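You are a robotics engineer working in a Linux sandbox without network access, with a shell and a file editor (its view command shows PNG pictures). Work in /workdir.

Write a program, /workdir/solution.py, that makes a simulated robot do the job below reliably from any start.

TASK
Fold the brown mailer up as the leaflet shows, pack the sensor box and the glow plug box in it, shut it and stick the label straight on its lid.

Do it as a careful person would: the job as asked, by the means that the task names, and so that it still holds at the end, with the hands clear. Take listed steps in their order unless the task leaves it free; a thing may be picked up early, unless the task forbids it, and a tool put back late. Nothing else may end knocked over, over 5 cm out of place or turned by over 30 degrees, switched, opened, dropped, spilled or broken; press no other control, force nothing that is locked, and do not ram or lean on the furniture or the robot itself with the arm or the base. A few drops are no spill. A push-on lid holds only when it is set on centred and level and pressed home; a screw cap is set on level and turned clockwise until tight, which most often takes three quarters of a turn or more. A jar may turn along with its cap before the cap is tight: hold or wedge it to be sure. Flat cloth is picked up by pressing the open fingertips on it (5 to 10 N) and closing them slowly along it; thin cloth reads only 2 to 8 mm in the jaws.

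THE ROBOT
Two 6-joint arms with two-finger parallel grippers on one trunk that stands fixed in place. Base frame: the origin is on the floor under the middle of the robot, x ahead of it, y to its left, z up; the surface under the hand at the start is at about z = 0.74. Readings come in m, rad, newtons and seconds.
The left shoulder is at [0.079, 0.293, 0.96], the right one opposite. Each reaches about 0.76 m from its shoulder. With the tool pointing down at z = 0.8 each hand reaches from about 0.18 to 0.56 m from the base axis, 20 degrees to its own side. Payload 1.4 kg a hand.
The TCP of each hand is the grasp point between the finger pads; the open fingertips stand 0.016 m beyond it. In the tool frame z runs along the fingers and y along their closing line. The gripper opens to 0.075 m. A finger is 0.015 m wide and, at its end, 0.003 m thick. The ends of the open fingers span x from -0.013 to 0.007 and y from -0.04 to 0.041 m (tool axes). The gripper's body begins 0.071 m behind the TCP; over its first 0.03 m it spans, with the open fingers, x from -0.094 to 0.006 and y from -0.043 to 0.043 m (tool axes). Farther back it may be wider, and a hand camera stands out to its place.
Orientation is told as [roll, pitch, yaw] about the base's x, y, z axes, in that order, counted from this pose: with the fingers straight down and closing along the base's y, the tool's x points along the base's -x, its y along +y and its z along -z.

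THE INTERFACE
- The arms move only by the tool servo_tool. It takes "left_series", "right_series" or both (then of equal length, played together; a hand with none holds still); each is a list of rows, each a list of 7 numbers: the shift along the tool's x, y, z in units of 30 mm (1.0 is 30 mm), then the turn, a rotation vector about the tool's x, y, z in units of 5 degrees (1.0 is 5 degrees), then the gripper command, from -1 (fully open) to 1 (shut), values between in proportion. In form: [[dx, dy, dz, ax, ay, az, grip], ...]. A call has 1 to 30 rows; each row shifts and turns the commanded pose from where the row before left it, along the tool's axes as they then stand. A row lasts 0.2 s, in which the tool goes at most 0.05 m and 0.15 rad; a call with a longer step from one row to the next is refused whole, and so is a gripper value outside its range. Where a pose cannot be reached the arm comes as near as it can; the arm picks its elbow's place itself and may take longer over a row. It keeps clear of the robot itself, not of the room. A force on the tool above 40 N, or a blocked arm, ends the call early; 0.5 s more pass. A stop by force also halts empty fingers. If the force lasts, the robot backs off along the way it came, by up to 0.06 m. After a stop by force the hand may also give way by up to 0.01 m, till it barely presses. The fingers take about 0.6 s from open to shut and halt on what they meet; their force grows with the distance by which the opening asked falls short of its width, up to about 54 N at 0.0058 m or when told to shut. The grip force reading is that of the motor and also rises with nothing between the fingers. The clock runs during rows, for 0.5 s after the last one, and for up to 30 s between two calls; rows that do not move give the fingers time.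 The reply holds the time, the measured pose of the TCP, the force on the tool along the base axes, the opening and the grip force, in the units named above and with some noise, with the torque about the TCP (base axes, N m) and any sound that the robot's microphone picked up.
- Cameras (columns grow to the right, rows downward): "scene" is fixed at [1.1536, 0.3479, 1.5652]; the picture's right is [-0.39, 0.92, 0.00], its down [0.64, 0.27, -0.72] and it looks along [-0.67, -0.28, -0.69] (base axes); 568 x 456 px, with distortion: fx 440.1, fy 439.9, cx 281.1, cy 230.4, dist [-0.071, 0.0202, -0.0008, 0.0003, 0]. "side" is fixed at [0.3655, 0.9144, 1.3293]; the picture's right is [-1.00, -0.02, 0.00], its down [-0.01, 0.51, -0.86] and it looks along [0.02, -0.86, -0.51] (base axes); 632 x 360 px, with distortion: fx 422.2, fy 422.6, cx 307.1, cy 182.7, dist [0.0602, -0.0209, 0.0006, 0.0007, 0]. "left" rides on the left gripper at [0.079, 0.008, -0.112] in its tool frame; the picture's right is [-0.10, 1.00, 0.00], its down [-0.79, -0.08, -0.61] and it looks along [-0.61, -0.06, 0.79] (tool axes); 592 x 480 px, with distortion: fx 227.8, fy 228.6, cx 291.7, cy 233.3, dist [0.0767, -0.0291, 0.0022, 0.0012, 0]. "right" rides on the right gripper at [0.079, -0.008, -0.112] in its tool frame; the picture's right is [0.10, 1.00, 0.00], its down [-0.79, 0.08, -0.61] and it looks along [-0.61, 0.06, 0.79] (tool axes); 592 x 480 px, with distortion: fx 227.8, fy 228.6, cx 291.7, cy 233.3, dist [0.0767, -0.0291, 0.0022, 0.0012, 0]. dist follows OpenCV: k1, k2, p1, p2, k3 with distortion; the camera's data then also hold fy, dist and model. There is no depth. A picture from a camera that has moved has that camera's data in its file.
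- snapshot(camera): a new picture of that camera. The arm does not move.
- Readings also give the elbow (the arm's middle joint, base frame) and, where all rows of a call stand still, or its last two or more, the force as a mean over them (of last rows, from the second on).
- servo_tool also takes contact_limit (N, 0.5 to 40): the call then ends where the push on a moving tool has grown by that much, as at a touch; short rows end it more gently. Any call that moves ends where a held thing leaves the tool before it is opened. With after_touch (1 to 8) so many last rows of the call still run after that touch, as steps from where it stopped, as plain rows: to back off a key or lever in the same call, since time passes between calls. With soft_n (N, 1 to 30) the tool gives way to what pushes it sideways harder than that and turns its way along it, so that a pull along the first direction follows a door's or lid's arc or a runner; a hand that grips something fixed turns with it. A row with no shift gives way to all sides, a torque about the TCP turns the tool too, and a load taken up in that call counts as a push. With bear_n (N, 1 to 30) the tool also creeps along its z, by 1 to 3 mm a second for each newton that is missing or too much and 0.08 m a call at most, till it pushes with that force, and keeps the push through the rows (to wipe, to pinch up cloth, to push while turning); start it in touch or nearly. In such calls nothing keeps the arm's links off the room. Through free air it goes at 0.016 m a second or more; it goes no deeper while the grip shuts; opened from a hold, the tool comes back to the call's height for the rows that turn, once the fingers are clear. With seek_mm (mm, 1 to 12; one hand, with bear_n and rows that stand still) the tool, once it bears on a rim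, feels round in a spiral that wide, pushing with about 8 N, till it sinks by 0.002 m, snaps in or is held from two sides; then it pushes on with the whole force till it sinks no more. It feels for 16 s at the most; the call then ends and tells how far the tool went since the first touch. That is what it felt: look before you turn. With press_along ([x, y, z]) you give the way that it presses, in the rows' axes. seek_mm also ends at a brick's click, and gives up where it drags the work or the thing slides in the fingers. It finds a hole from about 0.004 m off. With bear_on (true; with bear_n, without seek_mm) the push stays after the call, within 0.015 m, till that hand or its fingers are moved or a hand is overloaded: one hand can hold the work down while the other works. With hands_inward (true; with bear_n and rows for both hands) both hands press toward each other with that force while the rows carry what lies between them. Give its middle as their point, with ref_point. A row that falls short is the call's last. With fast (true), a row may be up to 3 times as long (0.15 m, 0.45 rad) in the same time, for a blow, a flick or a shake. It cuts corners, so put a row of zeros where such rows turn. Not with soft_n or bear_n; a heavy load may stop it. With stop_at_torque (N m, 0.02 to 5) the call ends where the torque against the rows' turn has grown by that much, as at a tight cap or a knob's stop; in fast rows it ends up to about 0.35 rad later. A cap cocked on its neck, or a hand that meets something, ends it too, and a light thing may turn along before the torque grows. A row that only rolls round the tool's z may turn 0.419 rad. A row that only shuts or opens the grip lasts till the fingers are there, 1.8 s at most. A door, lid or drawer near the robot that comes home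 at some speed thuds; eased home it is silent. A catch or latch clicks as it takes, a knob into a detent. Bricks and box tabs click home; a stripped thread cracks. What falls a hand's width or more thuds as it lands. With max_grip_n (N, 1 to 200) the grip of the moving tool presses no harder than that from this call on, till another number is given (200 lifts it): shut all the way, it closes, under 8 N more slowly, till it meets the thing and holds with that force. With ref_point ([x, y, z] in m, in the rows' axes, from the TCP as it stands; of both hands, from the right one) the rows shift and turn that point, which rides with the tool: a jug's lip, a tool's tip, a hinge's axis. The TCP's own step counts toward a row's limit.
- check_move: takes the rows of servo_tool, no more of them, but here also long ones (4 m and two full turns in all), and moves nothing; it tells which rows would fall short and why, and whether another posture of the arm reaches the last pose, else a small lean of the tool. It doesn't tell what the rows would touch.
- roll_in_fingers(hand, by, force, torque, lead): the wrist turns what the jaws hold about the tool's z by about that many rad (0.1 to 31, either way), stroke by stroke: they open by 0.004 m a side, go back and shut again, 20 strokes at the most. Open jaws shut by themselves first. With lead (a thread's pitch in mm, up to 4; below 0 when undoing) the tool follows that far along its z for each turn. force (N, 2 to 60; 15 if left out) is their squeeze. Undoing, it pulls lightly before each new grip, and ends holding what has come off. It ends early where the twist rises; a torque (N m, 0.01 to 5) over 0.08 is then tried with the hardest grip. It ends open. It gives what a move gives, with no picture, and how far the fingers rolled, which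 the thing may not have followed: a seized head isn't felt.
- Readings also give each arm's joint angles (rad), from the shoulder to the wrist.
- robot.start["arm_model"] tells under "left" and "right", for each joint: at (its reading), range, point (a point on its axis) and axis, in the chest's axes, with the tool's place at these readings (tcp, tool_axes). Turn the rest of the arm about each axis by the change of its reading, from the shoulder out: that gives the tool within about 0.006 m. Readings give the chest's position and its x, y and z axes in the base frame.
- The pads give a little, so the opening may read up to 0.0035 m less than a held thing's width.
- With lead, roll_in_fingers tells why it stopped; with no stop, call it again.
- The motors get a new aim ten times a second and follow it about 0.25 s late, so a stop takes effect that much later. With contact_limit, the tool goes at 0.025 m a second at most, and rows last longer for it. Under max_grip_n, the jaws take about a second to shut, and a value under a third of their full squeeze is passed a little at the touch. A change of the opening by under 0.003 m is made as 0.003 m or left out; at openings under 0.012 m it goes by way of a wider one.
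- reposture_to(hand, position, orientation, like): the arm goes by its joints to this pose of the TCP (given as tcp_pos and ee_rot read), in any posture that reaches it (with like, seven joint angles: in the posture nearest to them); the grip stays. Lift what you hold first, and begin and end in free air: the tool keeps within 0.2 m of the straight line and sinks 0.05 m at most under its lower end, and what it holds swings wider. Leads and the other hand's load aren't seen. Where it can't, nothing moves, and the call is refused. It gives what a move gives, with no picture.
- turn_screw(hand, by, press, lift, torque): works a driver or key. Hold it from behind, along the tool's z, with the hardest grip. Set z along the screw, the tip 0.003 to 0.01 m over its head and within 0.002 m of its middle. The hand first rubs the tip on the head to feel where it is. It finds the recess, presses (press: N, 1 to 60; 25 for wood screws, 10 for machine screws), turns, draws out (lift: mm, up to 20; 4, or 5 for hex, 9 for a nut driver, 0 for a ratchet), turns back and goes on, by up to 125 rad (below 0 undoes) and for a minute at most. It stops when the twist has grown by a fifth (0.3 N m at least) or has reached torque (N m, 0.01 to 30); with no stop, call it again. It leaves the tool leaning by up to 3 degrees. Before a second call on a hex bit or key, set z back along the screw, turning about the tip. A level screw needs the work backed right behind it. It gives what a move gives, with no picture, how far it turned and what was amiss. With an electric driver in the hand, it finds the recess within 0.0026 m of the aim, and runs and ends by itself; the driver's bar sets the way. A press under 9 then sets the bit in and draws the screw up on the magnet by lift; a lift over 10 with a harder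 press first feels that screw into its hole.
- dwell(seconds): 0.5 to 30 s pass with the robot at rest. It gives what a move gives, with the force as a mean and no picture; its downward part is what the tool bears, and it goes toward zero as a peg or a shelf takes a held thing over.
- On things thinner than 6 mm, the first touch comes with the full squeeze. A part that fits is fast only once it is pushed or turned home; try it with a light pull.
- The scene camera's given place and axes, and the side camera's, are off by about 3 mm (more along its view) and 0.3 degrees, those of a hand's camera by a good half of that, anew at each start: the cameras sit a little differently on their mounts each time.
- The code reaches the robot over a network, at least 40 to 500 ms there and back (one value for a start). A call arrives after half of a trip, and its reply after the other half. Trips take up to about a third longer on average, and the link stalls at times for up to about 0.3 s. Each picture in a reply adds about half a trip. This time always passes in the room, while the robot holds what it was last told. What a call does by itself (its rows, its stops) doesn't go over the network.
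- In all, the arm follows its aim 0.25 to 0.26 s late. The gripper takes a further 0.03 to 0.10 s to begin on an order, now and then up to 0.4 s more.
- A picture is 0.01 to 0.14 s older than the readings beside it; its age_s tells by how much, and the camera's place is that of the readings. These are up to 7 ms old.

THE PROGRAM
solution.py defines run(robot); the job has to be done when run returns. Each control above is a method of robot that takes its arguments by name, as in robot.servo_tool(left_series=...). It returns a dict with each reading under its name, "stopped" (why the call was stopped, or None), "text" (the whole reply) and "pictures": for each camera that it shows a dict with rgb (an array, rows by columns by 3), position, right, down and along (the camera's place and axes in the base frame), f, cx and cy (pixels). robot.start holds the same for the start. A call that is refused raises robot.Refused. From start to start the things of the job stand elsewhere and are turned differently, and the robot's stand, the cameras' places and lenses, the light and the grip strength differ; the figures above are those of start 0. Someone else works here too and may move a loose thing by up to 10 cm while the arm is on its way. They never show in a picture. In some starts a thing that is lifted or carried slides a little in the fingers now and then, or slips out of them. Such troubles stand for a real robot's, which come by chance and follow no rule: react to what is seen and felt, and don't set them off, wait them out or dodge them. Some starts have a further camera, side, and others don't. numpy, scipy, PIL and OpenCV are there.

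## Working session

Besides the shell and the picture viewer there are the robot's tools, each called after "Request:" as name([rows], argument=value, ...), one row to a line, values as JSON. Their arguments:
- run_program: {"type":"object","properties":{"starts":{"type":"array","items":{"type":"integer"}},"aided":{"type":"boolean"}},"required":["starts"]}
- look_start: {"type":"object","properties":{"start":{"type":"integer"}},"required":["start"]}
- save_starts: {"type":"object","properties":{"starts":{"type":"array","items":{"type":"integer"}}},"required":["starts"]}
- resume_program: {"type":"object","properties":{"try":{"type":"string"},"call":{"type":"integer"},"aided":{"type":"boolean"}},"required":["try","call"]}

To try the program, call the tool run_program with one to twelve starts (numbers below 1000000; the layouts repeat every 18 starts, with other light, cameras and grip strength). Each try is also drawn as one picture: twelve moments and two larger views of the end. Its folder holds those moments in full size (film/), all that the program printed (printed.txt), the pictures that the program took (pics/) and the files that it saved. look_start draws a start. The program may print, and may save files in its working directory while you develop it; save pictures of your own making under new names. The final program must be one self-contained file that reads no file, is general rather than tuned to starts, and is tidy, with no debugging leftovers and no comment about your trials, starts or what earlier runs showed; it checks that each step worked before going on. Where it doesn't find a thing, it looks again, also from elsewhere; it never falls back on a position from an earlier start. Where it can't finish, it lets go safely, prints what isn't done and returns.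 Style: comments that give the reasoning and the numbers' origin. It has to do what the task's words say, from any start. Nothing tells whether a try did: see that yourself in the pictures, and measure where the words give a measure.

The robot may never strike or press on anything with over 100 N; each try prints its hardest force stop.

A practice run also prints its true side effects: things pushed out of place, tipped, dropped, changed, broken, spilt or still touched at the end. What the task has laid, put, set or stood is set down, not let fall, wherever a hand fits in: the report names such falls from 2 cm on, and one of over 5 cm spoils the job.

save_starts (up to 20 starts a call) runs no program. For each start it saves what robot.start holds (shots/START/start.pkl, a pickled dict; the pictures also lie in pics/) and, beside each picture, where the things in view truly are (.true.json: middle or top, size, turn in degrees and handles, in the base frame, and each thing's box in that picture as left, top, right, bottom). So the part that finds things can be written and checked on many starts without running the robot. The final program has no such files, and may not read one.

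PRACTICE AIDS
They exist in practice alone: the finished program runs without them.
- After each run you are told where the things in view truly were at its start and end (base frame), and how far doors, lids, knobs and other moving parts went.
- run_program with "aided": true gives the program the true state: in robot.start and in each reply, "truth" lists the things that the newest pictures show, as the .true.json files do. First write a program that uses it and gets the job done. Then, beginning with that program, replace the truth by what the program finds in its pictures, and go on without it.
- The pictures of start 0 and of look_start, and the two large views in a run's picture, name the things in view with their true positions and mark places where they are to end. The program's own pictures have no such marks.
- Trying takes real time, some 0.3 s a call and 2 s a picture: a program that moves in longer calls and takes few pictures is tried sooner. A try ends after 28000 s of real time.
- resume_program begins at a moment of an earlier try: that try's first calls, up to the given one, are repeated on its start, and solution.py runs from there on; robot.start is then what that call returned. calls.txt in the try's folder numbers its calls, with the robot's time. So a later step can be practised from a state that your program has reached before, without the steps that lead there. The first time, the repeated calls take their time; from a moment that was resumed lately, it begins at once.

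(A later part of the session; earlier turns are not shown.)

```bash
cd /workdir && cat src/40_vision.py
```

```text
# ------------------------------------------------------------------ pictures

class View:
    """One picture, its lens, and the camera's pose (read at first, then corrected)."""

    def __init__(self, camera, picture, joints):
        self.camera, self.joints = camera, joints
        self.rgb = np.asarray(picture["rgb"])
        self.height, self.width = self.rgb.shape[:2]
        self.focal = np.array([picture["f"], picture.get("fy", picture["f"])])
        self.centre = np.array([picture["cx"], picture["cy"]])
        self.dist = np.array(picture.get("dist", np.zeros(5)), float)
        axes = np.array([picture[k] for k in ("right", "down", "along")], float).T
        self.read = pose(picture["position"], Rotation.from_matrix(axes).as_matrix())
        self.pose = self.read
        self.jitter = np.zeros(6)
        # Logarithms turn the light's strength and a camera's colour cast into plain offsets.
        logs = np.log(self.rgb.astype(np.float32) + 6)
        self.warmth = cv2.GaussianBlur(logs[..., 0] - logs[..., 2], (0, 0), 0.7)
        self.light = cv2.GaussianBlur(logs.mean(-1), (0, 0), 0.6)

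    @property
    def eye(self):
        return self.pose[:3, 3]

    def project(self, P):
        """Pixels of base-frame points; those far outside the view land far outside the picture."""
        c = (np.asarray(P, float) - self.eye) @ self.pose[:3, :3]
        xy = c[..., :2] / np.maximum(c[..., 2:], 1e-3)
        x, y = xy[..., 0], xy[..., 1]
        r2 = x * x + y * y
        near = np.minimum(r2, 3.0)      # the distortion polynomial holds only inside the picture
        k1, k2, p1, p2, k3 = self.dist
        radial = 1 + near * (k1 + near * (k2 + near * k3))
        fade = near / np.maximum(r2, 1e-12)
        u = x * radial + fade * (2 * p1 * x * y + p2 * (r2 + 2 * x * x))
        v = y * radial + fade * (2 * p2 * x * y + p1 * (r2 + 2 * y * y))
        return np.clip(np.stack([u, v], -1) * self.focal + self.centre, -2e4, 2e4)

    def rays(self, uv):
        """Base-frame directions through pixels."""
        K = np.array([[self.focal[0], 0, self.centre[0]], [0, self.focal[1], self.centre[1]], [0, 0, 1]])
        xy = cv2.undistortPoints(np.asarray(uv, float).reshape(-1, 1, 2), K, self.dist)[:, 0]
        return unit(np.c_[xy, np.ones(len(xy))] @ self.pose[:3, :3].T)

    def on_level(self, uv, z):
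        """Where the rays through pixels meet the level z."""
        d = self.rays(uv)
        return self.eye + d * ((z - self.eye[2]) / np.minimum(d[:, 2], -1e-6))[:, None]

    def holds(self, uv, border=3):
        return ((uv[..., 0] > border) & (uv[..., 0] < self.width - 1 - border)
                & (uv[..., 1] > border) & (uv[..., 1] < self.height - 1 - border))

    @staticmethod
    def sample(image, uv, order=1):
        return map_coordinates(image, [uv[..., 1], uv[..., 0]], order=order, mode="nearest")

    def fill(self, mask, P, value=1):
        cv2.fillPoly(mask, [np.round(self.project(P) * 8).astype(np.int32)], value, shift=3)


def hidden_by_panels(poses, eye, P, owner):
    """Which of the points P lie behind a panel other than their own."""
    hidden = np.zeros(len(P), bool)
    for k, name in enumerate(NAMES):
        back = inverse(poses[name])
        e, p = apply(back, eye), apply(back, P)
        rise = p[:, 2] - e[2]
        t = (CARD / 2 - e[2]) / np.where(np.abs(rise) < 1e-9, 1e-9, rise)
        ahead = (owner != k) & (t > 0) & ((1 - t) * np.linalg.norm(p - e, axis=1) > 0.004)
        hit = (e + t[:, None] * (p - e))[:, :2]
        a = PANELS[name][3]
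        b = np.roll(a, -1, 0)
        spans = (a[:, 1] > hit[:, 1:]) != (b[:, 1] > hit[:, 1:])
        cross = a[:, 0] + (hit[:, 1:] - a[:, 1]) * (b[:, 0] - a[:, 0]) / np.where(b[:, 1] == a[:, 1], 1, b[:, 1] - a[:, 1])
        hidden |= ahead & ((spans & (hit[:, :1] < cross)).sum(1) % 2 == 1)
    return hidden


def mailer_mask(view, poses):
    mask = np.zeros((view.height, view.width), np.uint8)
    for name in NAMES:
        for z in (0, CARD):
            view.fill(mask, apply(poses[name], np.c_[OUTLINES[name], np.full(len(OUTLINES[name]), z)]))
    return cv2.morphologyEx(mask, cv2.MORPH_CLOSE, np.ones((3, 3), np.uint8))


def silhouette(view, poses):
    """Points of the model that lie on its outline in this picture, with their outward pixel directions."""
    frames = np.array([poses[name] for name in NAMES])[RIM_OWNER]
    P = np.einsum("nij,nj->ni", frames[:, :3, :3], RIM_PLACE) + frames[:, :3, 3]
    N = np.einsum("nij,nj->ni", frames[:, :3, :3], RIM_NORMAL)
    up = frames[:, :3, 2]
    uv = view.project(P)
    along = view.project(P + 1e-4 * np.cross(up, N)) - uv
    n = unit(np.c_[along[:, 1], -along[:, 0]])
    n *= np.sign(((view.project(P + 1e-4 * N) - uv) * n).sum(1))[:, None]
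    # Of the card's two faces, the one that stands farther out draws the outline.
    P = P + up * (CARD / 2) * np.sign(((view.project(P + 1e-4 * up) - uv) * n).sum(1))[:, None]
    uv = view.project(P)
    mask = mailer_mask(view, poses)
    free = view.holds(uv, 5)
    for d in (2.0, 4.0):
        free &= view.sample(mask, uv + d * n, 0) == 0
    return P[free], n[free], RIM_OWNER[free]


def find_edges(view, P, n, reach, blocked):
    """Pixel offsets along n to where brown card ends, and which of them were found."""
    steps = np.arange(-reach - 3, reach + 3.01, 0.5)
    line = view.project(P)[:, None] + steps[None, :, None] * n[:, None]
    warmth, light = view.sample(view.warmth, line), view.sample(view.light, line)
    usable = view.holds(line, 1) & (view.sample(blocked, line, 0) == 0)
    # Card is about 0.45 warmer than the table; the dark gripper and the shadowed floor give no edge.
    drop = (warmth[:, :-6] - warmth[:, 6:]) * usable[:, :-6] * usable[:, 6:]
    drop *= (light[:, 6:] > np.log(55)) & (light[:, :-6] > np.log(28))
    steps = steps[3:-3]
    best = np.clip(np.argmax(drop * (1 - 0.35 * np.abs(steps) / reach), 1), 3, len(steps) - 4)
    rows, window = np.arange(len(P))[:, None], best[:, None] + np.arange(-3, 4)
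    peak = drop[rows[:, 0], best]
    weight = np.maximum(drop[rows, window] - 0.5 * peak[:, None], 1e-6)
    seen = usable[:, len(usable[0]) // 2] if len(P) else np.zeros(0, bool)
    return (weight * steps[window]).sum(1) / weight.sum(1), peak > 0.17, seen


ANCESTRY = np.zeros((len(NAMES), len(CREASES)), bool)
for _k, _name in enumerate(NAMES):
    while _name != "floor":
        ANCESTRY[_k, CREASES.index(_name)] = True
        _name = PANELS[_name][0]


def twist_pose(T, twist):
    """T shifted by twist[:3] and turned in place by twist[3:]."""
    return pose(T[:3, 3] + twist[:3], turn(twist[3:]) @ T[:3, :3])


class Tracker:
    """One Kalman filter for the mailer, both arms' errors and the fixed cameras' errors.

    The mailer's outline is known, so each picture of it both finds the mailer and
    calibrates the camera that took it, and with a hand camera the arm.
    """

    def __init__(self, chains):
        self.chains = chains
        spreads = {"mailer": np.r_[0.1, 0.1, 1.0, np.full(len(CREASES), 1e-3)]}
        spreads.update({hand: ARM_SPREAD for hand in HANDS})
        spreads.update({camera: np.r_[[0.004] * 3, [rad(0.3)] * 3] for camera in ("scene", "side")})
        ends = np.cumsum([len(s) for s in spreads.values()])
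        self.part = {key: slice(end - len(s), end) for (key, s), end in zip(spreads.items(), ends)}
        self.x = np.zeros(ends[-1])
        self.cov = np.diag(np.concatenate(list(spreads.values())) ** 2)

    def __getitem__(self, key):
        return self.x[self.part[key]]

    @property
    def frame(self):
        return pose([self.x[0], self.x[1], TABLE], turn(Z * self.x[2]))

    def angle(self, crease):
        return deg(self.x[3 + CREASES.index(crease)])

    def doubt(self, crease):
        i = 3 + CREASES.index(crease)
        return deg(np.sqrt(self.cov[i, i]))

    def _forget(self, i, value, spread):
        self.x[i] = value
        self.cov[i, :] = self.cov[:, i] = 0
        self.cov[i, i] = spread ** 2

    def expect(self, crease, angle, spread):
        """Start afresh on a crease that has been worked on (degrees)."""
        self._forget(3 + CREASES.index(crease), rad(angle), rad(spread))

    def expect_place(self, place, spread, turn_spread):
        for i, s in enumerate((spread, spread, turn_spread)):
            self._forget(i, place[i], s)

    def loosen(self, spread, turn_spread):
        """The mailer may have slid by about this much."""
        self.cov[:3, :3] += np.diag([spread, spread, turn_spread]) ** 2

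    def camera_pose(self, view, error=None):
        error = self[view.camera] if error is None else error
        if view.camera not in HANDS:
            return twist_pose(view.read, error)
        chain, q = self.chains[view.camera], view.joints[view.camera]
        seat = inverse(chain.tip(q)) @ view.read
        return chain.tip(q, error) @ twist_pose(seat, np.r_[error[19:22], error[16:19]])

    def place(self, view):
        view.pose = twist_pose(self.camera_pose(view), view.jitter)

    def _camera_slope(self, view):
        """How the camera's pose changes with each of its error terms."""
        error = self[view.camera]
        T = self.camera_pose(view)
        moved = [self.camera_pose(view, error + 1e-5 * e) for e in np.eye(len(error))]
        return np.array([np.r_[M[:3, 3] - T[:3, 3], turn_of(M[:3, :3] @ T[:3, :3].T)] for M in moved]).T / 1e-5

    def robot_mask(self, view):
        """Pixels that the arms may cover, drawn as rows of discs along their links."""
        mask = np.zeros((view.height, view.width), np.uint8)
        for hand in HANDS:
            if hand == view.camera:
                continue
            chain, q = self.chains[hand], view.joints[hand]
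            points, T = chain.links(q)[1], chain.tip(q, self[hand])
            wrist, palm = apply(T, [-0.044, 0, -0.17]), apply(T, [-0.044, 0, -0.10])
            rods = [(points[0], points[2], 0.055), (points[2], points[3], 0.055), (points[3], points[4], 0.05),
                    (points[4], wrist, 0.045), (wrist, palm, 0.045)]
            for a, b, radius in rods:
                P = np.linspace(a, b, 12)
                depth = (P - view.eye) @ view.pose[:3, 2]
                for uv, d in zip(view.project(P), depth):
                    if d > 0.05 and view.holds(uv, -150):
                        cv2.circle(mask, tuple(uv.astype(int)), int(view.focal[0] * radius / d), 1, -1)
        return mask

    def _slopes(self, view, poses, P, n, owner):
        """Change of each point's pixel along n with the mailer's state and with the camera's pose."""
        uv = view.project(P)
        g = np.stack([((view.project(P + 1e-5 * e) - uv) * n).sum(1) for e in (X, Y, Z)], 1) / 1e-5
        moment = np.cross(P, g)
        columns = [g[:, 0], g[:, 1], (moment - np.cross(poses["floor"][:3, 3], g))[:, 2]]
        for i, name in enumerate(CREASES):
            point, axis = apply(poses[name], PANELS[name][1]), poses[name][:3, :3] @ PANELS[name][2]
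            columns.append((moment - np.cross(point, g)) @ axis * ANCESTRY[owner, i])
        return np.array(columns).T, -np.c_[g, moment - np.cross(view.eye, g)]

    def update(self, views, reaches=(12, 8, 5, 3, 3)):
        """Fit everything to the outline in these pictures, searching that many pixels round by round.

        Returns the share of the expected outline that was found in place.
        """
        prior, information = self.x.copy(), np.linalg.inv(self.cov)
        slope = [self._camera_slope(view) for view in views]
        blocked = []
        for view in views:
            self.place(view)
            blocked.append(self.robot_mask(view))
        # Play in the joints leaves each hand picture about 0.6 mm and 0.1 degrees off the arm's model.
        play = {True: np.r_[[0.0006] * 3, [rad(0.1)] * 3], False: np.r_[[0.0002] * 3, [rad(0.02)] * 3]}
        size, count = len(self.x), len(views)
        for reach in reaches:
            poses, found = panel_poses(self["mailer"]), []
            for view, mask in zip(views, blocked):
                self.place(view)
                P, n, owner = silhouette(view, poses)
                offset, good, seen = find_edges(view, P, n, reach, mask)
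                by_mailer, by_camera = self._slopes(view, poses, P, n, owner)
                J = np.zeros((len(P), size + 6 * count))
                J[:, self.part["mailer"]] = by_mailer
                J[:, self.part[view.camera]] = by_camera @ slope[len(found)]
                J[:, size + 6 * len(found):][:, :6] = by_camera
                found.append((J, offset, good, seen, owner))
            J, offset, good, seen, owner = (np.concatenate(part) for part in zip(*found))
            known = np.diag(np.r_[np.zeros(size), np.concatenate([play[v.camera in HANDS] for v in views]) ** -2.0])
            known[:size, :size] = information
            away = np.r_[self.x - prior, np.concatenate([view.jitter for view in views])]
            step, rest = np.zeros(len(away)), offset
            for _ in range(4):
                # Neighbouring points share their errors, so each counts as 1.2 px, not its true 0.3 px.
                weight = good / (1 + (rest / max(0.7, reach / 4)) ** 2) / max(1.2, reach / 3) ** 2
                normal = (J.T * weight) @ J + known
                step = np.linalg.solve(normal, (J.T * weight) @ offset - known @ away)
                rest = offset - J @ step
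            self.x += step[:size]
            for view, jitter in zip(views, step[size:].reshape(-1, 6)):
                view.jitter = view.jitter + jitter
        self.cov = np.linalg.inv(normal)[:size, :size]
        for view in views:
            self.place(view)
        return (good & (np.abs(rest) < 1.5)).sum() / max(1, (good | seen).sum())


def find_blank(views, tracker):
    """Rough x, y and yaw of the flat blank: its outline is slid and turned over a map of brown."""
    cell, cells = 0.005, 260
    origin = np.array([-0.15, -0.65])
    grid = np.stack(np.meshgrid(*[origin[i] + cell * np.arange(cells) for i in (0, 1)]), -1)
    level = np.dstack([grid, np.full(grid.shape[:2], TABLE + CARD)])
    votes = np.zeros(grid.shape[:2], np.float32)
    for view in views:
        tracker.place(view)
        uv = view.project(level)
        light, warmth = view.sample(view.light, uv), view.sample(view.warmth, uv)
        usable = view.holds(uv) & (view.sample(tracker.robot_mask(view), uv, 0) == 0)
        table = usable & (light > np.percentile(light[usable], 75))
        extra = warmth - np.median(warmth[table])
        votes += usable * (light > np.median(light[table]) - 1.1) * np.clip((extra - 0.22) / 0.1, -1, 1)
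    best, half = (-np.inf,), 62
    for yaw in rad(np.arange(-180, 180, 3)):
        shape = np.zeros((2 * half + 1,) * 2, np.uint8)
        for name in NAMES:
            corners = PANELS[name][3] @ turn(Z * yaw)[:2, :2].T / cell + half
            cv2.fillPoly(shape, [np.round(corners * 8).astype(np.int32)], 1, shift=3)
        pattern = 2.0 * shape - cv2.dilate(shape, np.ones((9, 9), np.uint8))
        score = cv2.matchTemplate(votes, pattern.astype(np.float32), cv2.TM_CCORR)
        row, column = np.unravel_index(np.argmax(score), score.shape)
        best = max(best, (score[row, column] / shape.sum(), *(origin + cell * (np.array([column, row]) + half)), yaw))
    return np.array(best[1:]), best[0]
```

```bash
cd /workdir && cat dev/harness.py dev/build.py dev/x9.py dev/x8.py tmp/s8.py
```

```text
# ================= DEV HARNESS =================
import pickle, base64, traceback, zlib
np.set_printoptions(precision=1,suppress=True,linewidth=200)
class Spy:
    def __init__(s,robot):
        s.r=robot; s.start=robot.start; s.n=0; s.log=[]; s.truth={}; s.last=robot.start; s.rig=None; s.tag=''
        s.note(robot.start)
    def note(s,r):
        for t in r.get('truth') or []: s.truth[t['name']]=t
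    def __getattr__(s,name):
        f=getattr(s.r,name)
        def call(**kw):
            s.n+=1
            r=f(**kw)
            e=dict(n=s.n,name=name,kw=kw,tag=s.tag,r={k:v for k,v in r.items() if k not in('pictures','text','truth')})
            if name=='snapshot':
                c=kw['camera']; p=dict(r['pictures'][c]); p['rgb']=cv2.imencode('.png',np.asarray(p['rgb']))[1].tobytes(); e['pic']=p; e['truth']=r.get('truth'); s.note(r)
                e['q']={h:np.array(s.last[h+'_joint angles'])[JOINTS] for h in HANDS}; e['w']={h:s.last[h+'_gripper_width'] for h in HANDS}
            elif 'time_s' in r:
                s.last=r
                x=[f'{k}: {v}' for k,v in r.items() if k not in s.start and 'allow' not in k and 'mean force' not in k and 'stops so far' not in k and not k.startswith('stopped in') and k not in('truth','pictures')]
                if r['stopped'] or x: print(f'   [{s.n}] !!',r['stopped'] or '',*x)
                if STRICT and (r['stopped'] and 'force' in r['stopped'] or any('out of reach' in k for k in r)): s.log.append(e); raise RuntimeError('short')
            if s.rig is not None:
                e['x']=s.rig.tracker.x.copy(); e['qd']={h:s.rig.arms[h].q.copy() for h in HANDS}; e['lead']={h:s.rig.arms[h].lead.copy() for h in HANDS}; e['push']={h:s.rig.arms[h].push.copy() for h in HANDS}
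                if name=='snapshot': e['cov']=s.rig.tracker.cov.astype('f8').copy()
            s.log.append(e)
            return r
        return call
SPY=None; CKPT={}; STRICT=True
def say(*a): print(f'[{SPY.n} t={SPY.last["time_s"]:.0f}]',*a)
def dump_state(g):
    d={k:v for k,v in g.__dict__.items() if k not in('robot','chains','arms','tracker','reading','fixed_cameras','film','show') and not callable(v)}
    return dict(n=SPY.n,x=g.tracker.x.copy(),cov=g.tracker.cov.copy(),arms={h:{k:(v.copy() if hasattr(v,'copy') else v) for k,v in a.__dict__.items() if k!='chain'} for h,a in g.arms.items()},
                model=SPY.model,chest=SPY.chest,cams=g.fixed_cameras,extra=pickle.loads(pickle.dumps(d)),reading={k:v for k,v in SPY.last.items() if k not in('pictures','truth')},truth=dict(SPY.truth))
def ckpt(g,name):
    CKPT[name]=dump_state(g); SPY.tag=name; print(f'== ckpt {name} call {SPY.n} t={SPY.last["time_s"]:.0f}')
TRUE={n:'brown mailer '+{'front':'front wall','back':'back wall','tuck':'tuck flap'}.get(n,n).replace('outer','outer wall').replace('inner','inner wall').replace('top','wall top').replace('wing','lid wing') for n in CREASES}
def short(n): return ''.join(w[0] for w in n.split()).upper() if ' ' in n else n
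def true_state():
    m=SPY.truth['brown mailer']; return np.r_[m['centre'][:2],rad(m['yaw']),[rad(SPY.truth.get(TRUE[n],{}).get('now',0)) for n in CREASES]]
LAST=np.zeros(3+len(CREASES))
def text(x,diff=False):
    keep=np.abs(x-LAST)>0.012 if diff else np.abs(x)>0.035
    t=(f'({x[0]*1000:.0f},{x[1]*1000:.0f},{deg(x[2]):.0f}) ' if not diff or np.abs((x-LAST)[:3]*[1,1,0.1]).max()>0.0015 else '')
    if diff:
        LAST[3:][keep[3:]]=x[3:][keep[3:]]
        if t: LAST[:3]=x[:3]
    return t+' '.join(f'{short(n)}={deg(a):.0f}' for n,a,k in zip(CREASES,x[3:],keep[3:]) if k)
def true_text():
    m=SPY.truth.get('brown mailer')
    return text(true_state(),True)+(f" TILT {m['tilt']} z {m['centre'][2]}" if m['tilt'] else '') if m else ''
def peek(g,*cams,tag=''):
    old=SPY.tag; SPY.tag=tag or old
    for c in cams or ('scene',): SPY.snapshot(camera=c)
    SPY.tag=old; say(tag,'|',true_text())
def where(g,h,tag=''):
    M=inverse(g.tracker.frame); a=apply(M,g.tip(h)[:3,3])*1000; b=apply(M,g.goal(h)[:3,3])*1000
    say(tag,h,'at',a,'off',a-b,'F',M[:3,:3]@g.force(h),'w %.1f'%(g.width(h)*1000))
def run(robot):
    global SPY
    SPY=Spy(robot)
    st=pickle.loads(zlib.decompress(base64.b64decode(RESUME))) if RESUME else None
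    if st:
        SPY.start=dict(st['reading']); SPY.start.update(arm_model=st['model'],pictures={c:None for c in st['cams']}); SPY.start['chest position']=st['chest']; SPY.n=st['n']; SPY.last=SPY.start; SPY.truth=st['truth']
    SPY.model=SPY.start['arm_model']; SPY.chest=SPY.start['chest position']
    g=make(SPY); SPY.rig=g
    if st:
        g.tracker.x=st['x']; g.tracker.cov=st['cov']; g.__dict__.update(st['extra'])
        for h in HANDS: g.arms[h].__dict__.update(st['arms'][h])
    try: experiment(g)
    except Exception: traceback.print_exc(limit=-4)
    ckpt(g,'end')
    pickle.dump(dict(log=SPY.log,ckpt=CKPT,model=SPY.model,chest=SPY.chest,start=None if st else robot.start),open('log.pkl','wb'))
class Aided(Job):
    film=('scene',)
    def look(s,*cams):
        old=SPY.tag; SPY.tag='look'; views=[s.view(c) for c in cams or s.fixed_cameras+list(HANDS)]; SPY.tag=old
        x=true_state(); tr=s.tracker
        for n in ('sensor box','glow plug box'):
            t=SPY.truth[n]; h=np.array(t['size'])/2; s.things[n]=block(pose([*t['centre'][:2],TABLE],turn(Z*rad(t['yaw']))),h*[-1,-1,0],h*[1,1,2])
            if np.linalg.norm(t['centre'][:2]-x[:2])<0.08: del s.things[n]; print('   ',n,apply(inverse(pose([*x[:2],TABLE],turn(Z*x[2]))),t['centre'])*1000,'%.0f'%wrap(t['yaw']-deg(x[2]),180),t['tilt'])
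        t=SPY.truth['label']; s.things.setdefault('feeder',block(pose(t['centre'],turn(Z*rad(t['yaw']))),mm(-62,-42,-75),mm(62,105,12)))
        if np.linalg.norm(x[:2]-tr.x[:2])>0.003 or abs(wrap(x[2]-tr.x[2]))>rad(1.2): tr.expect_place(x[:3],0.001,rad(0.5))
        else: tr.loosen(0.001,rad(0.3))
        for n,a in zip(CREASES,x[3:]): tr.expect(n,deg(a),0.5)
        f=tr.update(views,(6,4,3,3)); say('look %.2f'%f,true_text(),'err',(tr.x[:2]-x[:2])*1000,'%.1f'%deg(tr.x[2]-x[2]))
    show=None
    def trace(s,label,az=None,el=None):
        if s.show is not None and label not in s.show: return
        M=s.tracker.frame[:3,:3].T; t=''
        for h in HANDS:
            if 0.01<np.abs(s.arms[h].push[:3]).max() and abs(s.arms[h].push[2]+HOLD_N)>0.01: t+=f" {h[0]} off{-M@s.behind(h)*1000} F{M@s.arms[h].push[:3]} "
        t+=' w%.1f/%.1f'%(s.width('left')*1000,s.width('right')*1000)
        if az is not None:
            old=SPY.tag; SPY.tag=label
            for c in s.film: SPY.snapshot(camera=c)
            SPY.tag=old; t+=' | '+true_text()
        say(label,t.replace('[ ','[').replace('  ',' '))
def make(robot): return (Aided if AIDED else Job)(robot)
AIDED=True
def calibrate(g):
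    tr=g.tracker; S=g.robot.start['pictures']
    v=g.view('scene',S['scene']); pl,sc=find_blank([v],tr); tr.expect_place(pl,0.01,0.05); tr.update([v])
    for h in HANDS: tr.update([g.view(h,S[h])],(30,20,12,8,5,3,3))
    fits=[]
    for h in HANDS:
        s=-SIDE[h]; g.park(OTHER[h])
        for d,a,lean,tw in [((0,0.04,0.15),180,0,0),((0.02,0.04,0.11),130,35,130),((0.0,0.07,0.12),80,20,160),((0.04,0.08,0.11),160,45,75),((-0.03,0.04,0.11),220,35,120),((0.0,0.12,0.10),170,25,-110)]:
            for t in np.linspace(0,1,8):
                c=np.r_[tr.x[:2]*(1-t)+t*np.array([0.36,s*0.12]),TABLE]; T=tool(c+np.array(d)*[1,s,1],heading(s*rad(a)),lean,heading(s*rad(tw))); q=g.chains[h].angles(T)
                if g.chains[h].margin(q)>0.2 and clearance(arm_balls(g.chains[h],q,0),[BEAM])>0.03: break
            g.reach(h,Aim(T,0)); fits.append(tr.update([g.view(h)]))
    g.park(h); say('cal',np.array(fits)*100,text(tr['mailer']),'true',true_text())
import sys,glob,pickle,base64,zlib
# build.py exp.py [run ckpt]   |  build.py final
src=''.join(open(f).read() for f in sorted(glob.glob('/workdir/src/*.py')))
if sys.argv[1]!='final':
    res=''
    if len(sys.argv)>2:
        st=pickle.load(open(f'/workdir/runs/{sys.argv[2]}/log.pkl','rb'))['ckpt'][sys.argv[3]]
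        res=base64.b64encode(zlib.compress(pickle.dumps(st))).decode(); print('resume',sys.argv[2],'call',st['n'])
    src+=open('/workdir/dev/harness.py').read()+open(sys.argv[1]).read()+f'\nRESUME={res!r}\n'
compile(src,'solution.py','exec')
open('/workdir/solution.py','w').write(src)
def lab(g,tag,*cams):
    if not hasattr(g.robot,'log'): return g.trace(tag,90,10)
    SPY.tag=tag
    for c in cams or ('left','right'): SPY.snapshot(camera=c)
    t=SPY.truth['label']; say(tag,np.array(t['centre'])*1000,t['yaw'],t['tilt'],t['foot_top_z'],'off',-g.behind('right')*1000,'w %.1f'%(g.width('right')*1000))
def experiment(g):
    way=(45,30,-1); h='right'; L=g.tracker.frame@pose(mm(20,0,69),turn(Z*rad(8)))
    g.reach(h,label_aim(-6,72,*way).within(L)); g.drive(h,[],limit=4,tolerance=0.0015,tries=2); lab(g,'over','left')
    for y,z in ((-6,53),(-18,34),(-23,17)):
        g.move(h,[label_aim(y,z,*way).within(L)],0.04); lab(g,'down%d'%z,'left')
    ckpt(g,'laid')
    g.hold('left',at('left',(-20,22,68),0,25,20),8,mm(-15,0,35)); lab(g,'held','left')
    g.move(h,[label_aim(-19,21,*way,14).within(L)],0.04); lab(g,'open')
    g.move(h,[label_aim(-32,26,*way).within(L)],0.03); lab(g,'back1','left')
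    g.move(h,[label_aim(-58,36,*way).within(L)],0.03); lab(g,'back2')
    g.let_go('left',mm(-15,0,35)); lab(g,'free')
def roll(g,side):
    first = roll_aim(side, 245, 5, 50, 0, 10, -15)
    g.go(side, first.moved(0.04 * Z)); g.arrive(side, first)
    for k,part in enumerate(([(210, 5, 50, 0, 10,-20), (182, 22, 50, 0, 12,-20)], [(160, 55, 46, 0, 18,-15), (130, 85, 42, 10, 25,-10)], [(100, 95, 40, 50, 30,-5), (75, 98, 38, 60, 34,0)],
                 [(52, 90, 34, 62, 36,0)], [(46, 70, 22, 58, 34,0)], [(52, 52, 12, 52, 33,3)], [(60, 38, 6, 40, 32,5)], [(72, 25, 0, 28, 32,8)])):
        g.drive(side, g.placed([roll_aim(side, *p) for p in part]), tries=0)
        if k>4: g.trace("roll", 0)
def experiment(g):
    g.film=('right',); g.show=('righted',); g.park('right')
    g.hold_front('right'); g.look('left')
    for w in ('front','back'): g.fold_ear('right',w); g.look('right')
    ckpt(g,'ears'); g.right_wall('right','back'); g.look('right'); g.show=None
    ckpt(g,'righted'); g.film=('right','side')
    roll(g,'right'); ckpt(g,'open')
    g.move('right',g.placed([roll_aim('right',77,22,0,22,32,8)]))
    for w in (0.017,0.013,0.010,0): g.grip('right',w,max_grip_n=200 if w==0 else 14); say('w',g.width('right')*1000,g.reading.get('right_finger_force')); g.trace('pinch',0)
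    ckpt(g,'pinch')
    here = Aim(g.goal('right'), 0.035); g.move('right', [here, backed(here, 0.06)]); g.trace('free',0)
import sys; sys.path.insert(0,'/workdir/dev')
from reach import *
BACK=[(0,0,80,290,3),(0,0,65,274,3),(10,8,66,262),(18,12,68,212),(45,17,68,203),(70,12,64,152,3,-70,52,65),(90,3,60,126,3,-75,46,68),(115,0,50,112,3,-70,38,70),(158,0,45,105,3,-60,30,70)]
def ear(side,wall):
    first=ear_aim(side,wall,-13,85,18,26); return [(side,a) for a in (backed(first,0.04),first,ear_aim(side,wall,146,88),backed(ear_aim(side,wall,68,88),0.04))]
def roll(side): return [(side,a) for a in [roll_aim(side,*ROLL_START)]+[roll_aim(side,*p) for p in ROLL[::2]]+[backed(side_grasp(side,18),0.085)]]
HL=[('right',front_grasp('left',89)),('right',backed(front_grasp('left',89),0.05))]; HR=[('left',side_grasp('left',42)),('left',backed(side_grasp('left',42),0.06))]
up=dict(front=88,back=85,lid=-14,tuck=19); lf=dict(up,left_outer=90,left_top=90,left_inner=90); bx=dict(up,outer=90,top=90,inner=90,ear=90)
ST=[('strokes',{},[('left',stroke_aim('left',f,t)[0]) for f in('front','tuck') for t in(0,40)]),
('back',{},[('right',at('left',*Job.BACK_HOLDER))]+[('left',back_aim('left',*p)) for p in BACK]),
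('front',dict(back=85),[('left',at('right',(0,22,2.8),180,8,-175))]+[('right',front_aim('right',*p)) for p in((0,80),(45,52),(90,50),(120,48),(156,46))]),
('innerR',up,[('right',stroke_aim('right','inner',t)[0]) for t in(0,40)]),('innerL',up,[('left',stroke_aim('left','inner',t)[0]) for t in(0,40)]),
('Lears',up,HL+ear('left','front')+ear('left','back')),('Lroll',up,HL+roll('left')),
('Rears',lf,HR+ear('right','front')+ear('right','back')),('Rroll',lf,HR+roll('right')),
('Rwing',bx,[('left',front_grasp('right',89))]+[('right',a) for a in(backed(tuck_grasp('right',-14,20,36),0.075),tuck_grasp('right',-28,108),backed(wing_aim('right',-12,128,-20,56,-13),0.035),wing_aim('right',-12,46,32,42,-13))]),
('Lwing',bx,HL+[('left',a) for a in(backed(wing_aim('left',-12,128,-20,56,-13),0.035),wing_aim('left',-12,46,32,42,-13))]),
('shut',bx,[('left',rim_aim('left'))]+[('right',a) for a in(tuck_aim('right',-12,48,16).moved(0.02*Z),tuck_aim('right',25,58),tuck_aim('right',40,80),tuck_aim('right',39,116),jaw_aim('right',(15,-42,83),56,26),jaw_aim('right',(15,-32,72),12,44,-1))])]
P=np.stack(np.meshgrid(np.arange(0.35,0.53,0.01),np.arange(-0.16,0.31,0.02),np.arange(-130,10,5.)),-1).reshape(-1,3); FR=frames(P); PRE=[]
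for name,ang,needs in ST:
    sc=np.ones(len(P)); B=[]
    for h,a in needs:
        k=np.flatnonzero(sc>0.2); m,j,c=judge(h,a,P[k]); sc[k]=np.min([sc[k],m/0.35,c/0.03],0)
    k=np.flatnonzero(sc>0.2); poses=panel_poses(mkstate(0,0,0,**ang)); rim=np.array([apply(poses[NAMES[i]],p) for i,p in zip(RIM_OWNER[::4],RIM_PLACE[::4])])-TABLE*Z
    B=[arm_balls(CH[h],CH[h].angles(FR[k]@a.at),a.width or 0) for h,a in needs]+[(rim@FR[k,:3,:3].transpose(0,2,1)+FR[k,None,:3,3],np.zeros(len(rim)))]
    PRE.append((k,sc[k],(np.concatenate([b[0] for b in B],1),np.concatenate([b[1] for b in B]))))
print('   '+''.join('%-15s'%s[0] for s in ST))
for st in range(18):
    T=truth_of(st); t=T.get('mailer leaflet'); things=[feeder_of(st)]
    if t: h=np.array(t['size'])/2; things.append(block(pose(t['centre'],turn(Z*rad(t['yaw']))),-h,h))
    now=np.array([0.41,0.06,-24]); row='%2d '%st
    for k,sc,B in PRE:
        sc=np.minimum(sc,clearance(B,things)/0.025); i=np.argmax(sc-0.8*np.linalg.norm((P[k]-now)*[1,1,0.002],axis=1)); now=P[k[i]]; row+='%2.0f,%3.0f,%4.0f %s '%(now[0]*100,now[1]*100,now[2],'  ' if sc[i]>0.95 else '.%d'%(sc[i]*10) if sc[i]>0 else 'XX')
    print(row, t and (t['centre'][:2],t['yaw']) if 0 else '')
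print([(st,t['centre'][:2],t['yaw']) for st in range(18) for t in [truth_of(st).get('mailer leaflet')] if t],t)
```

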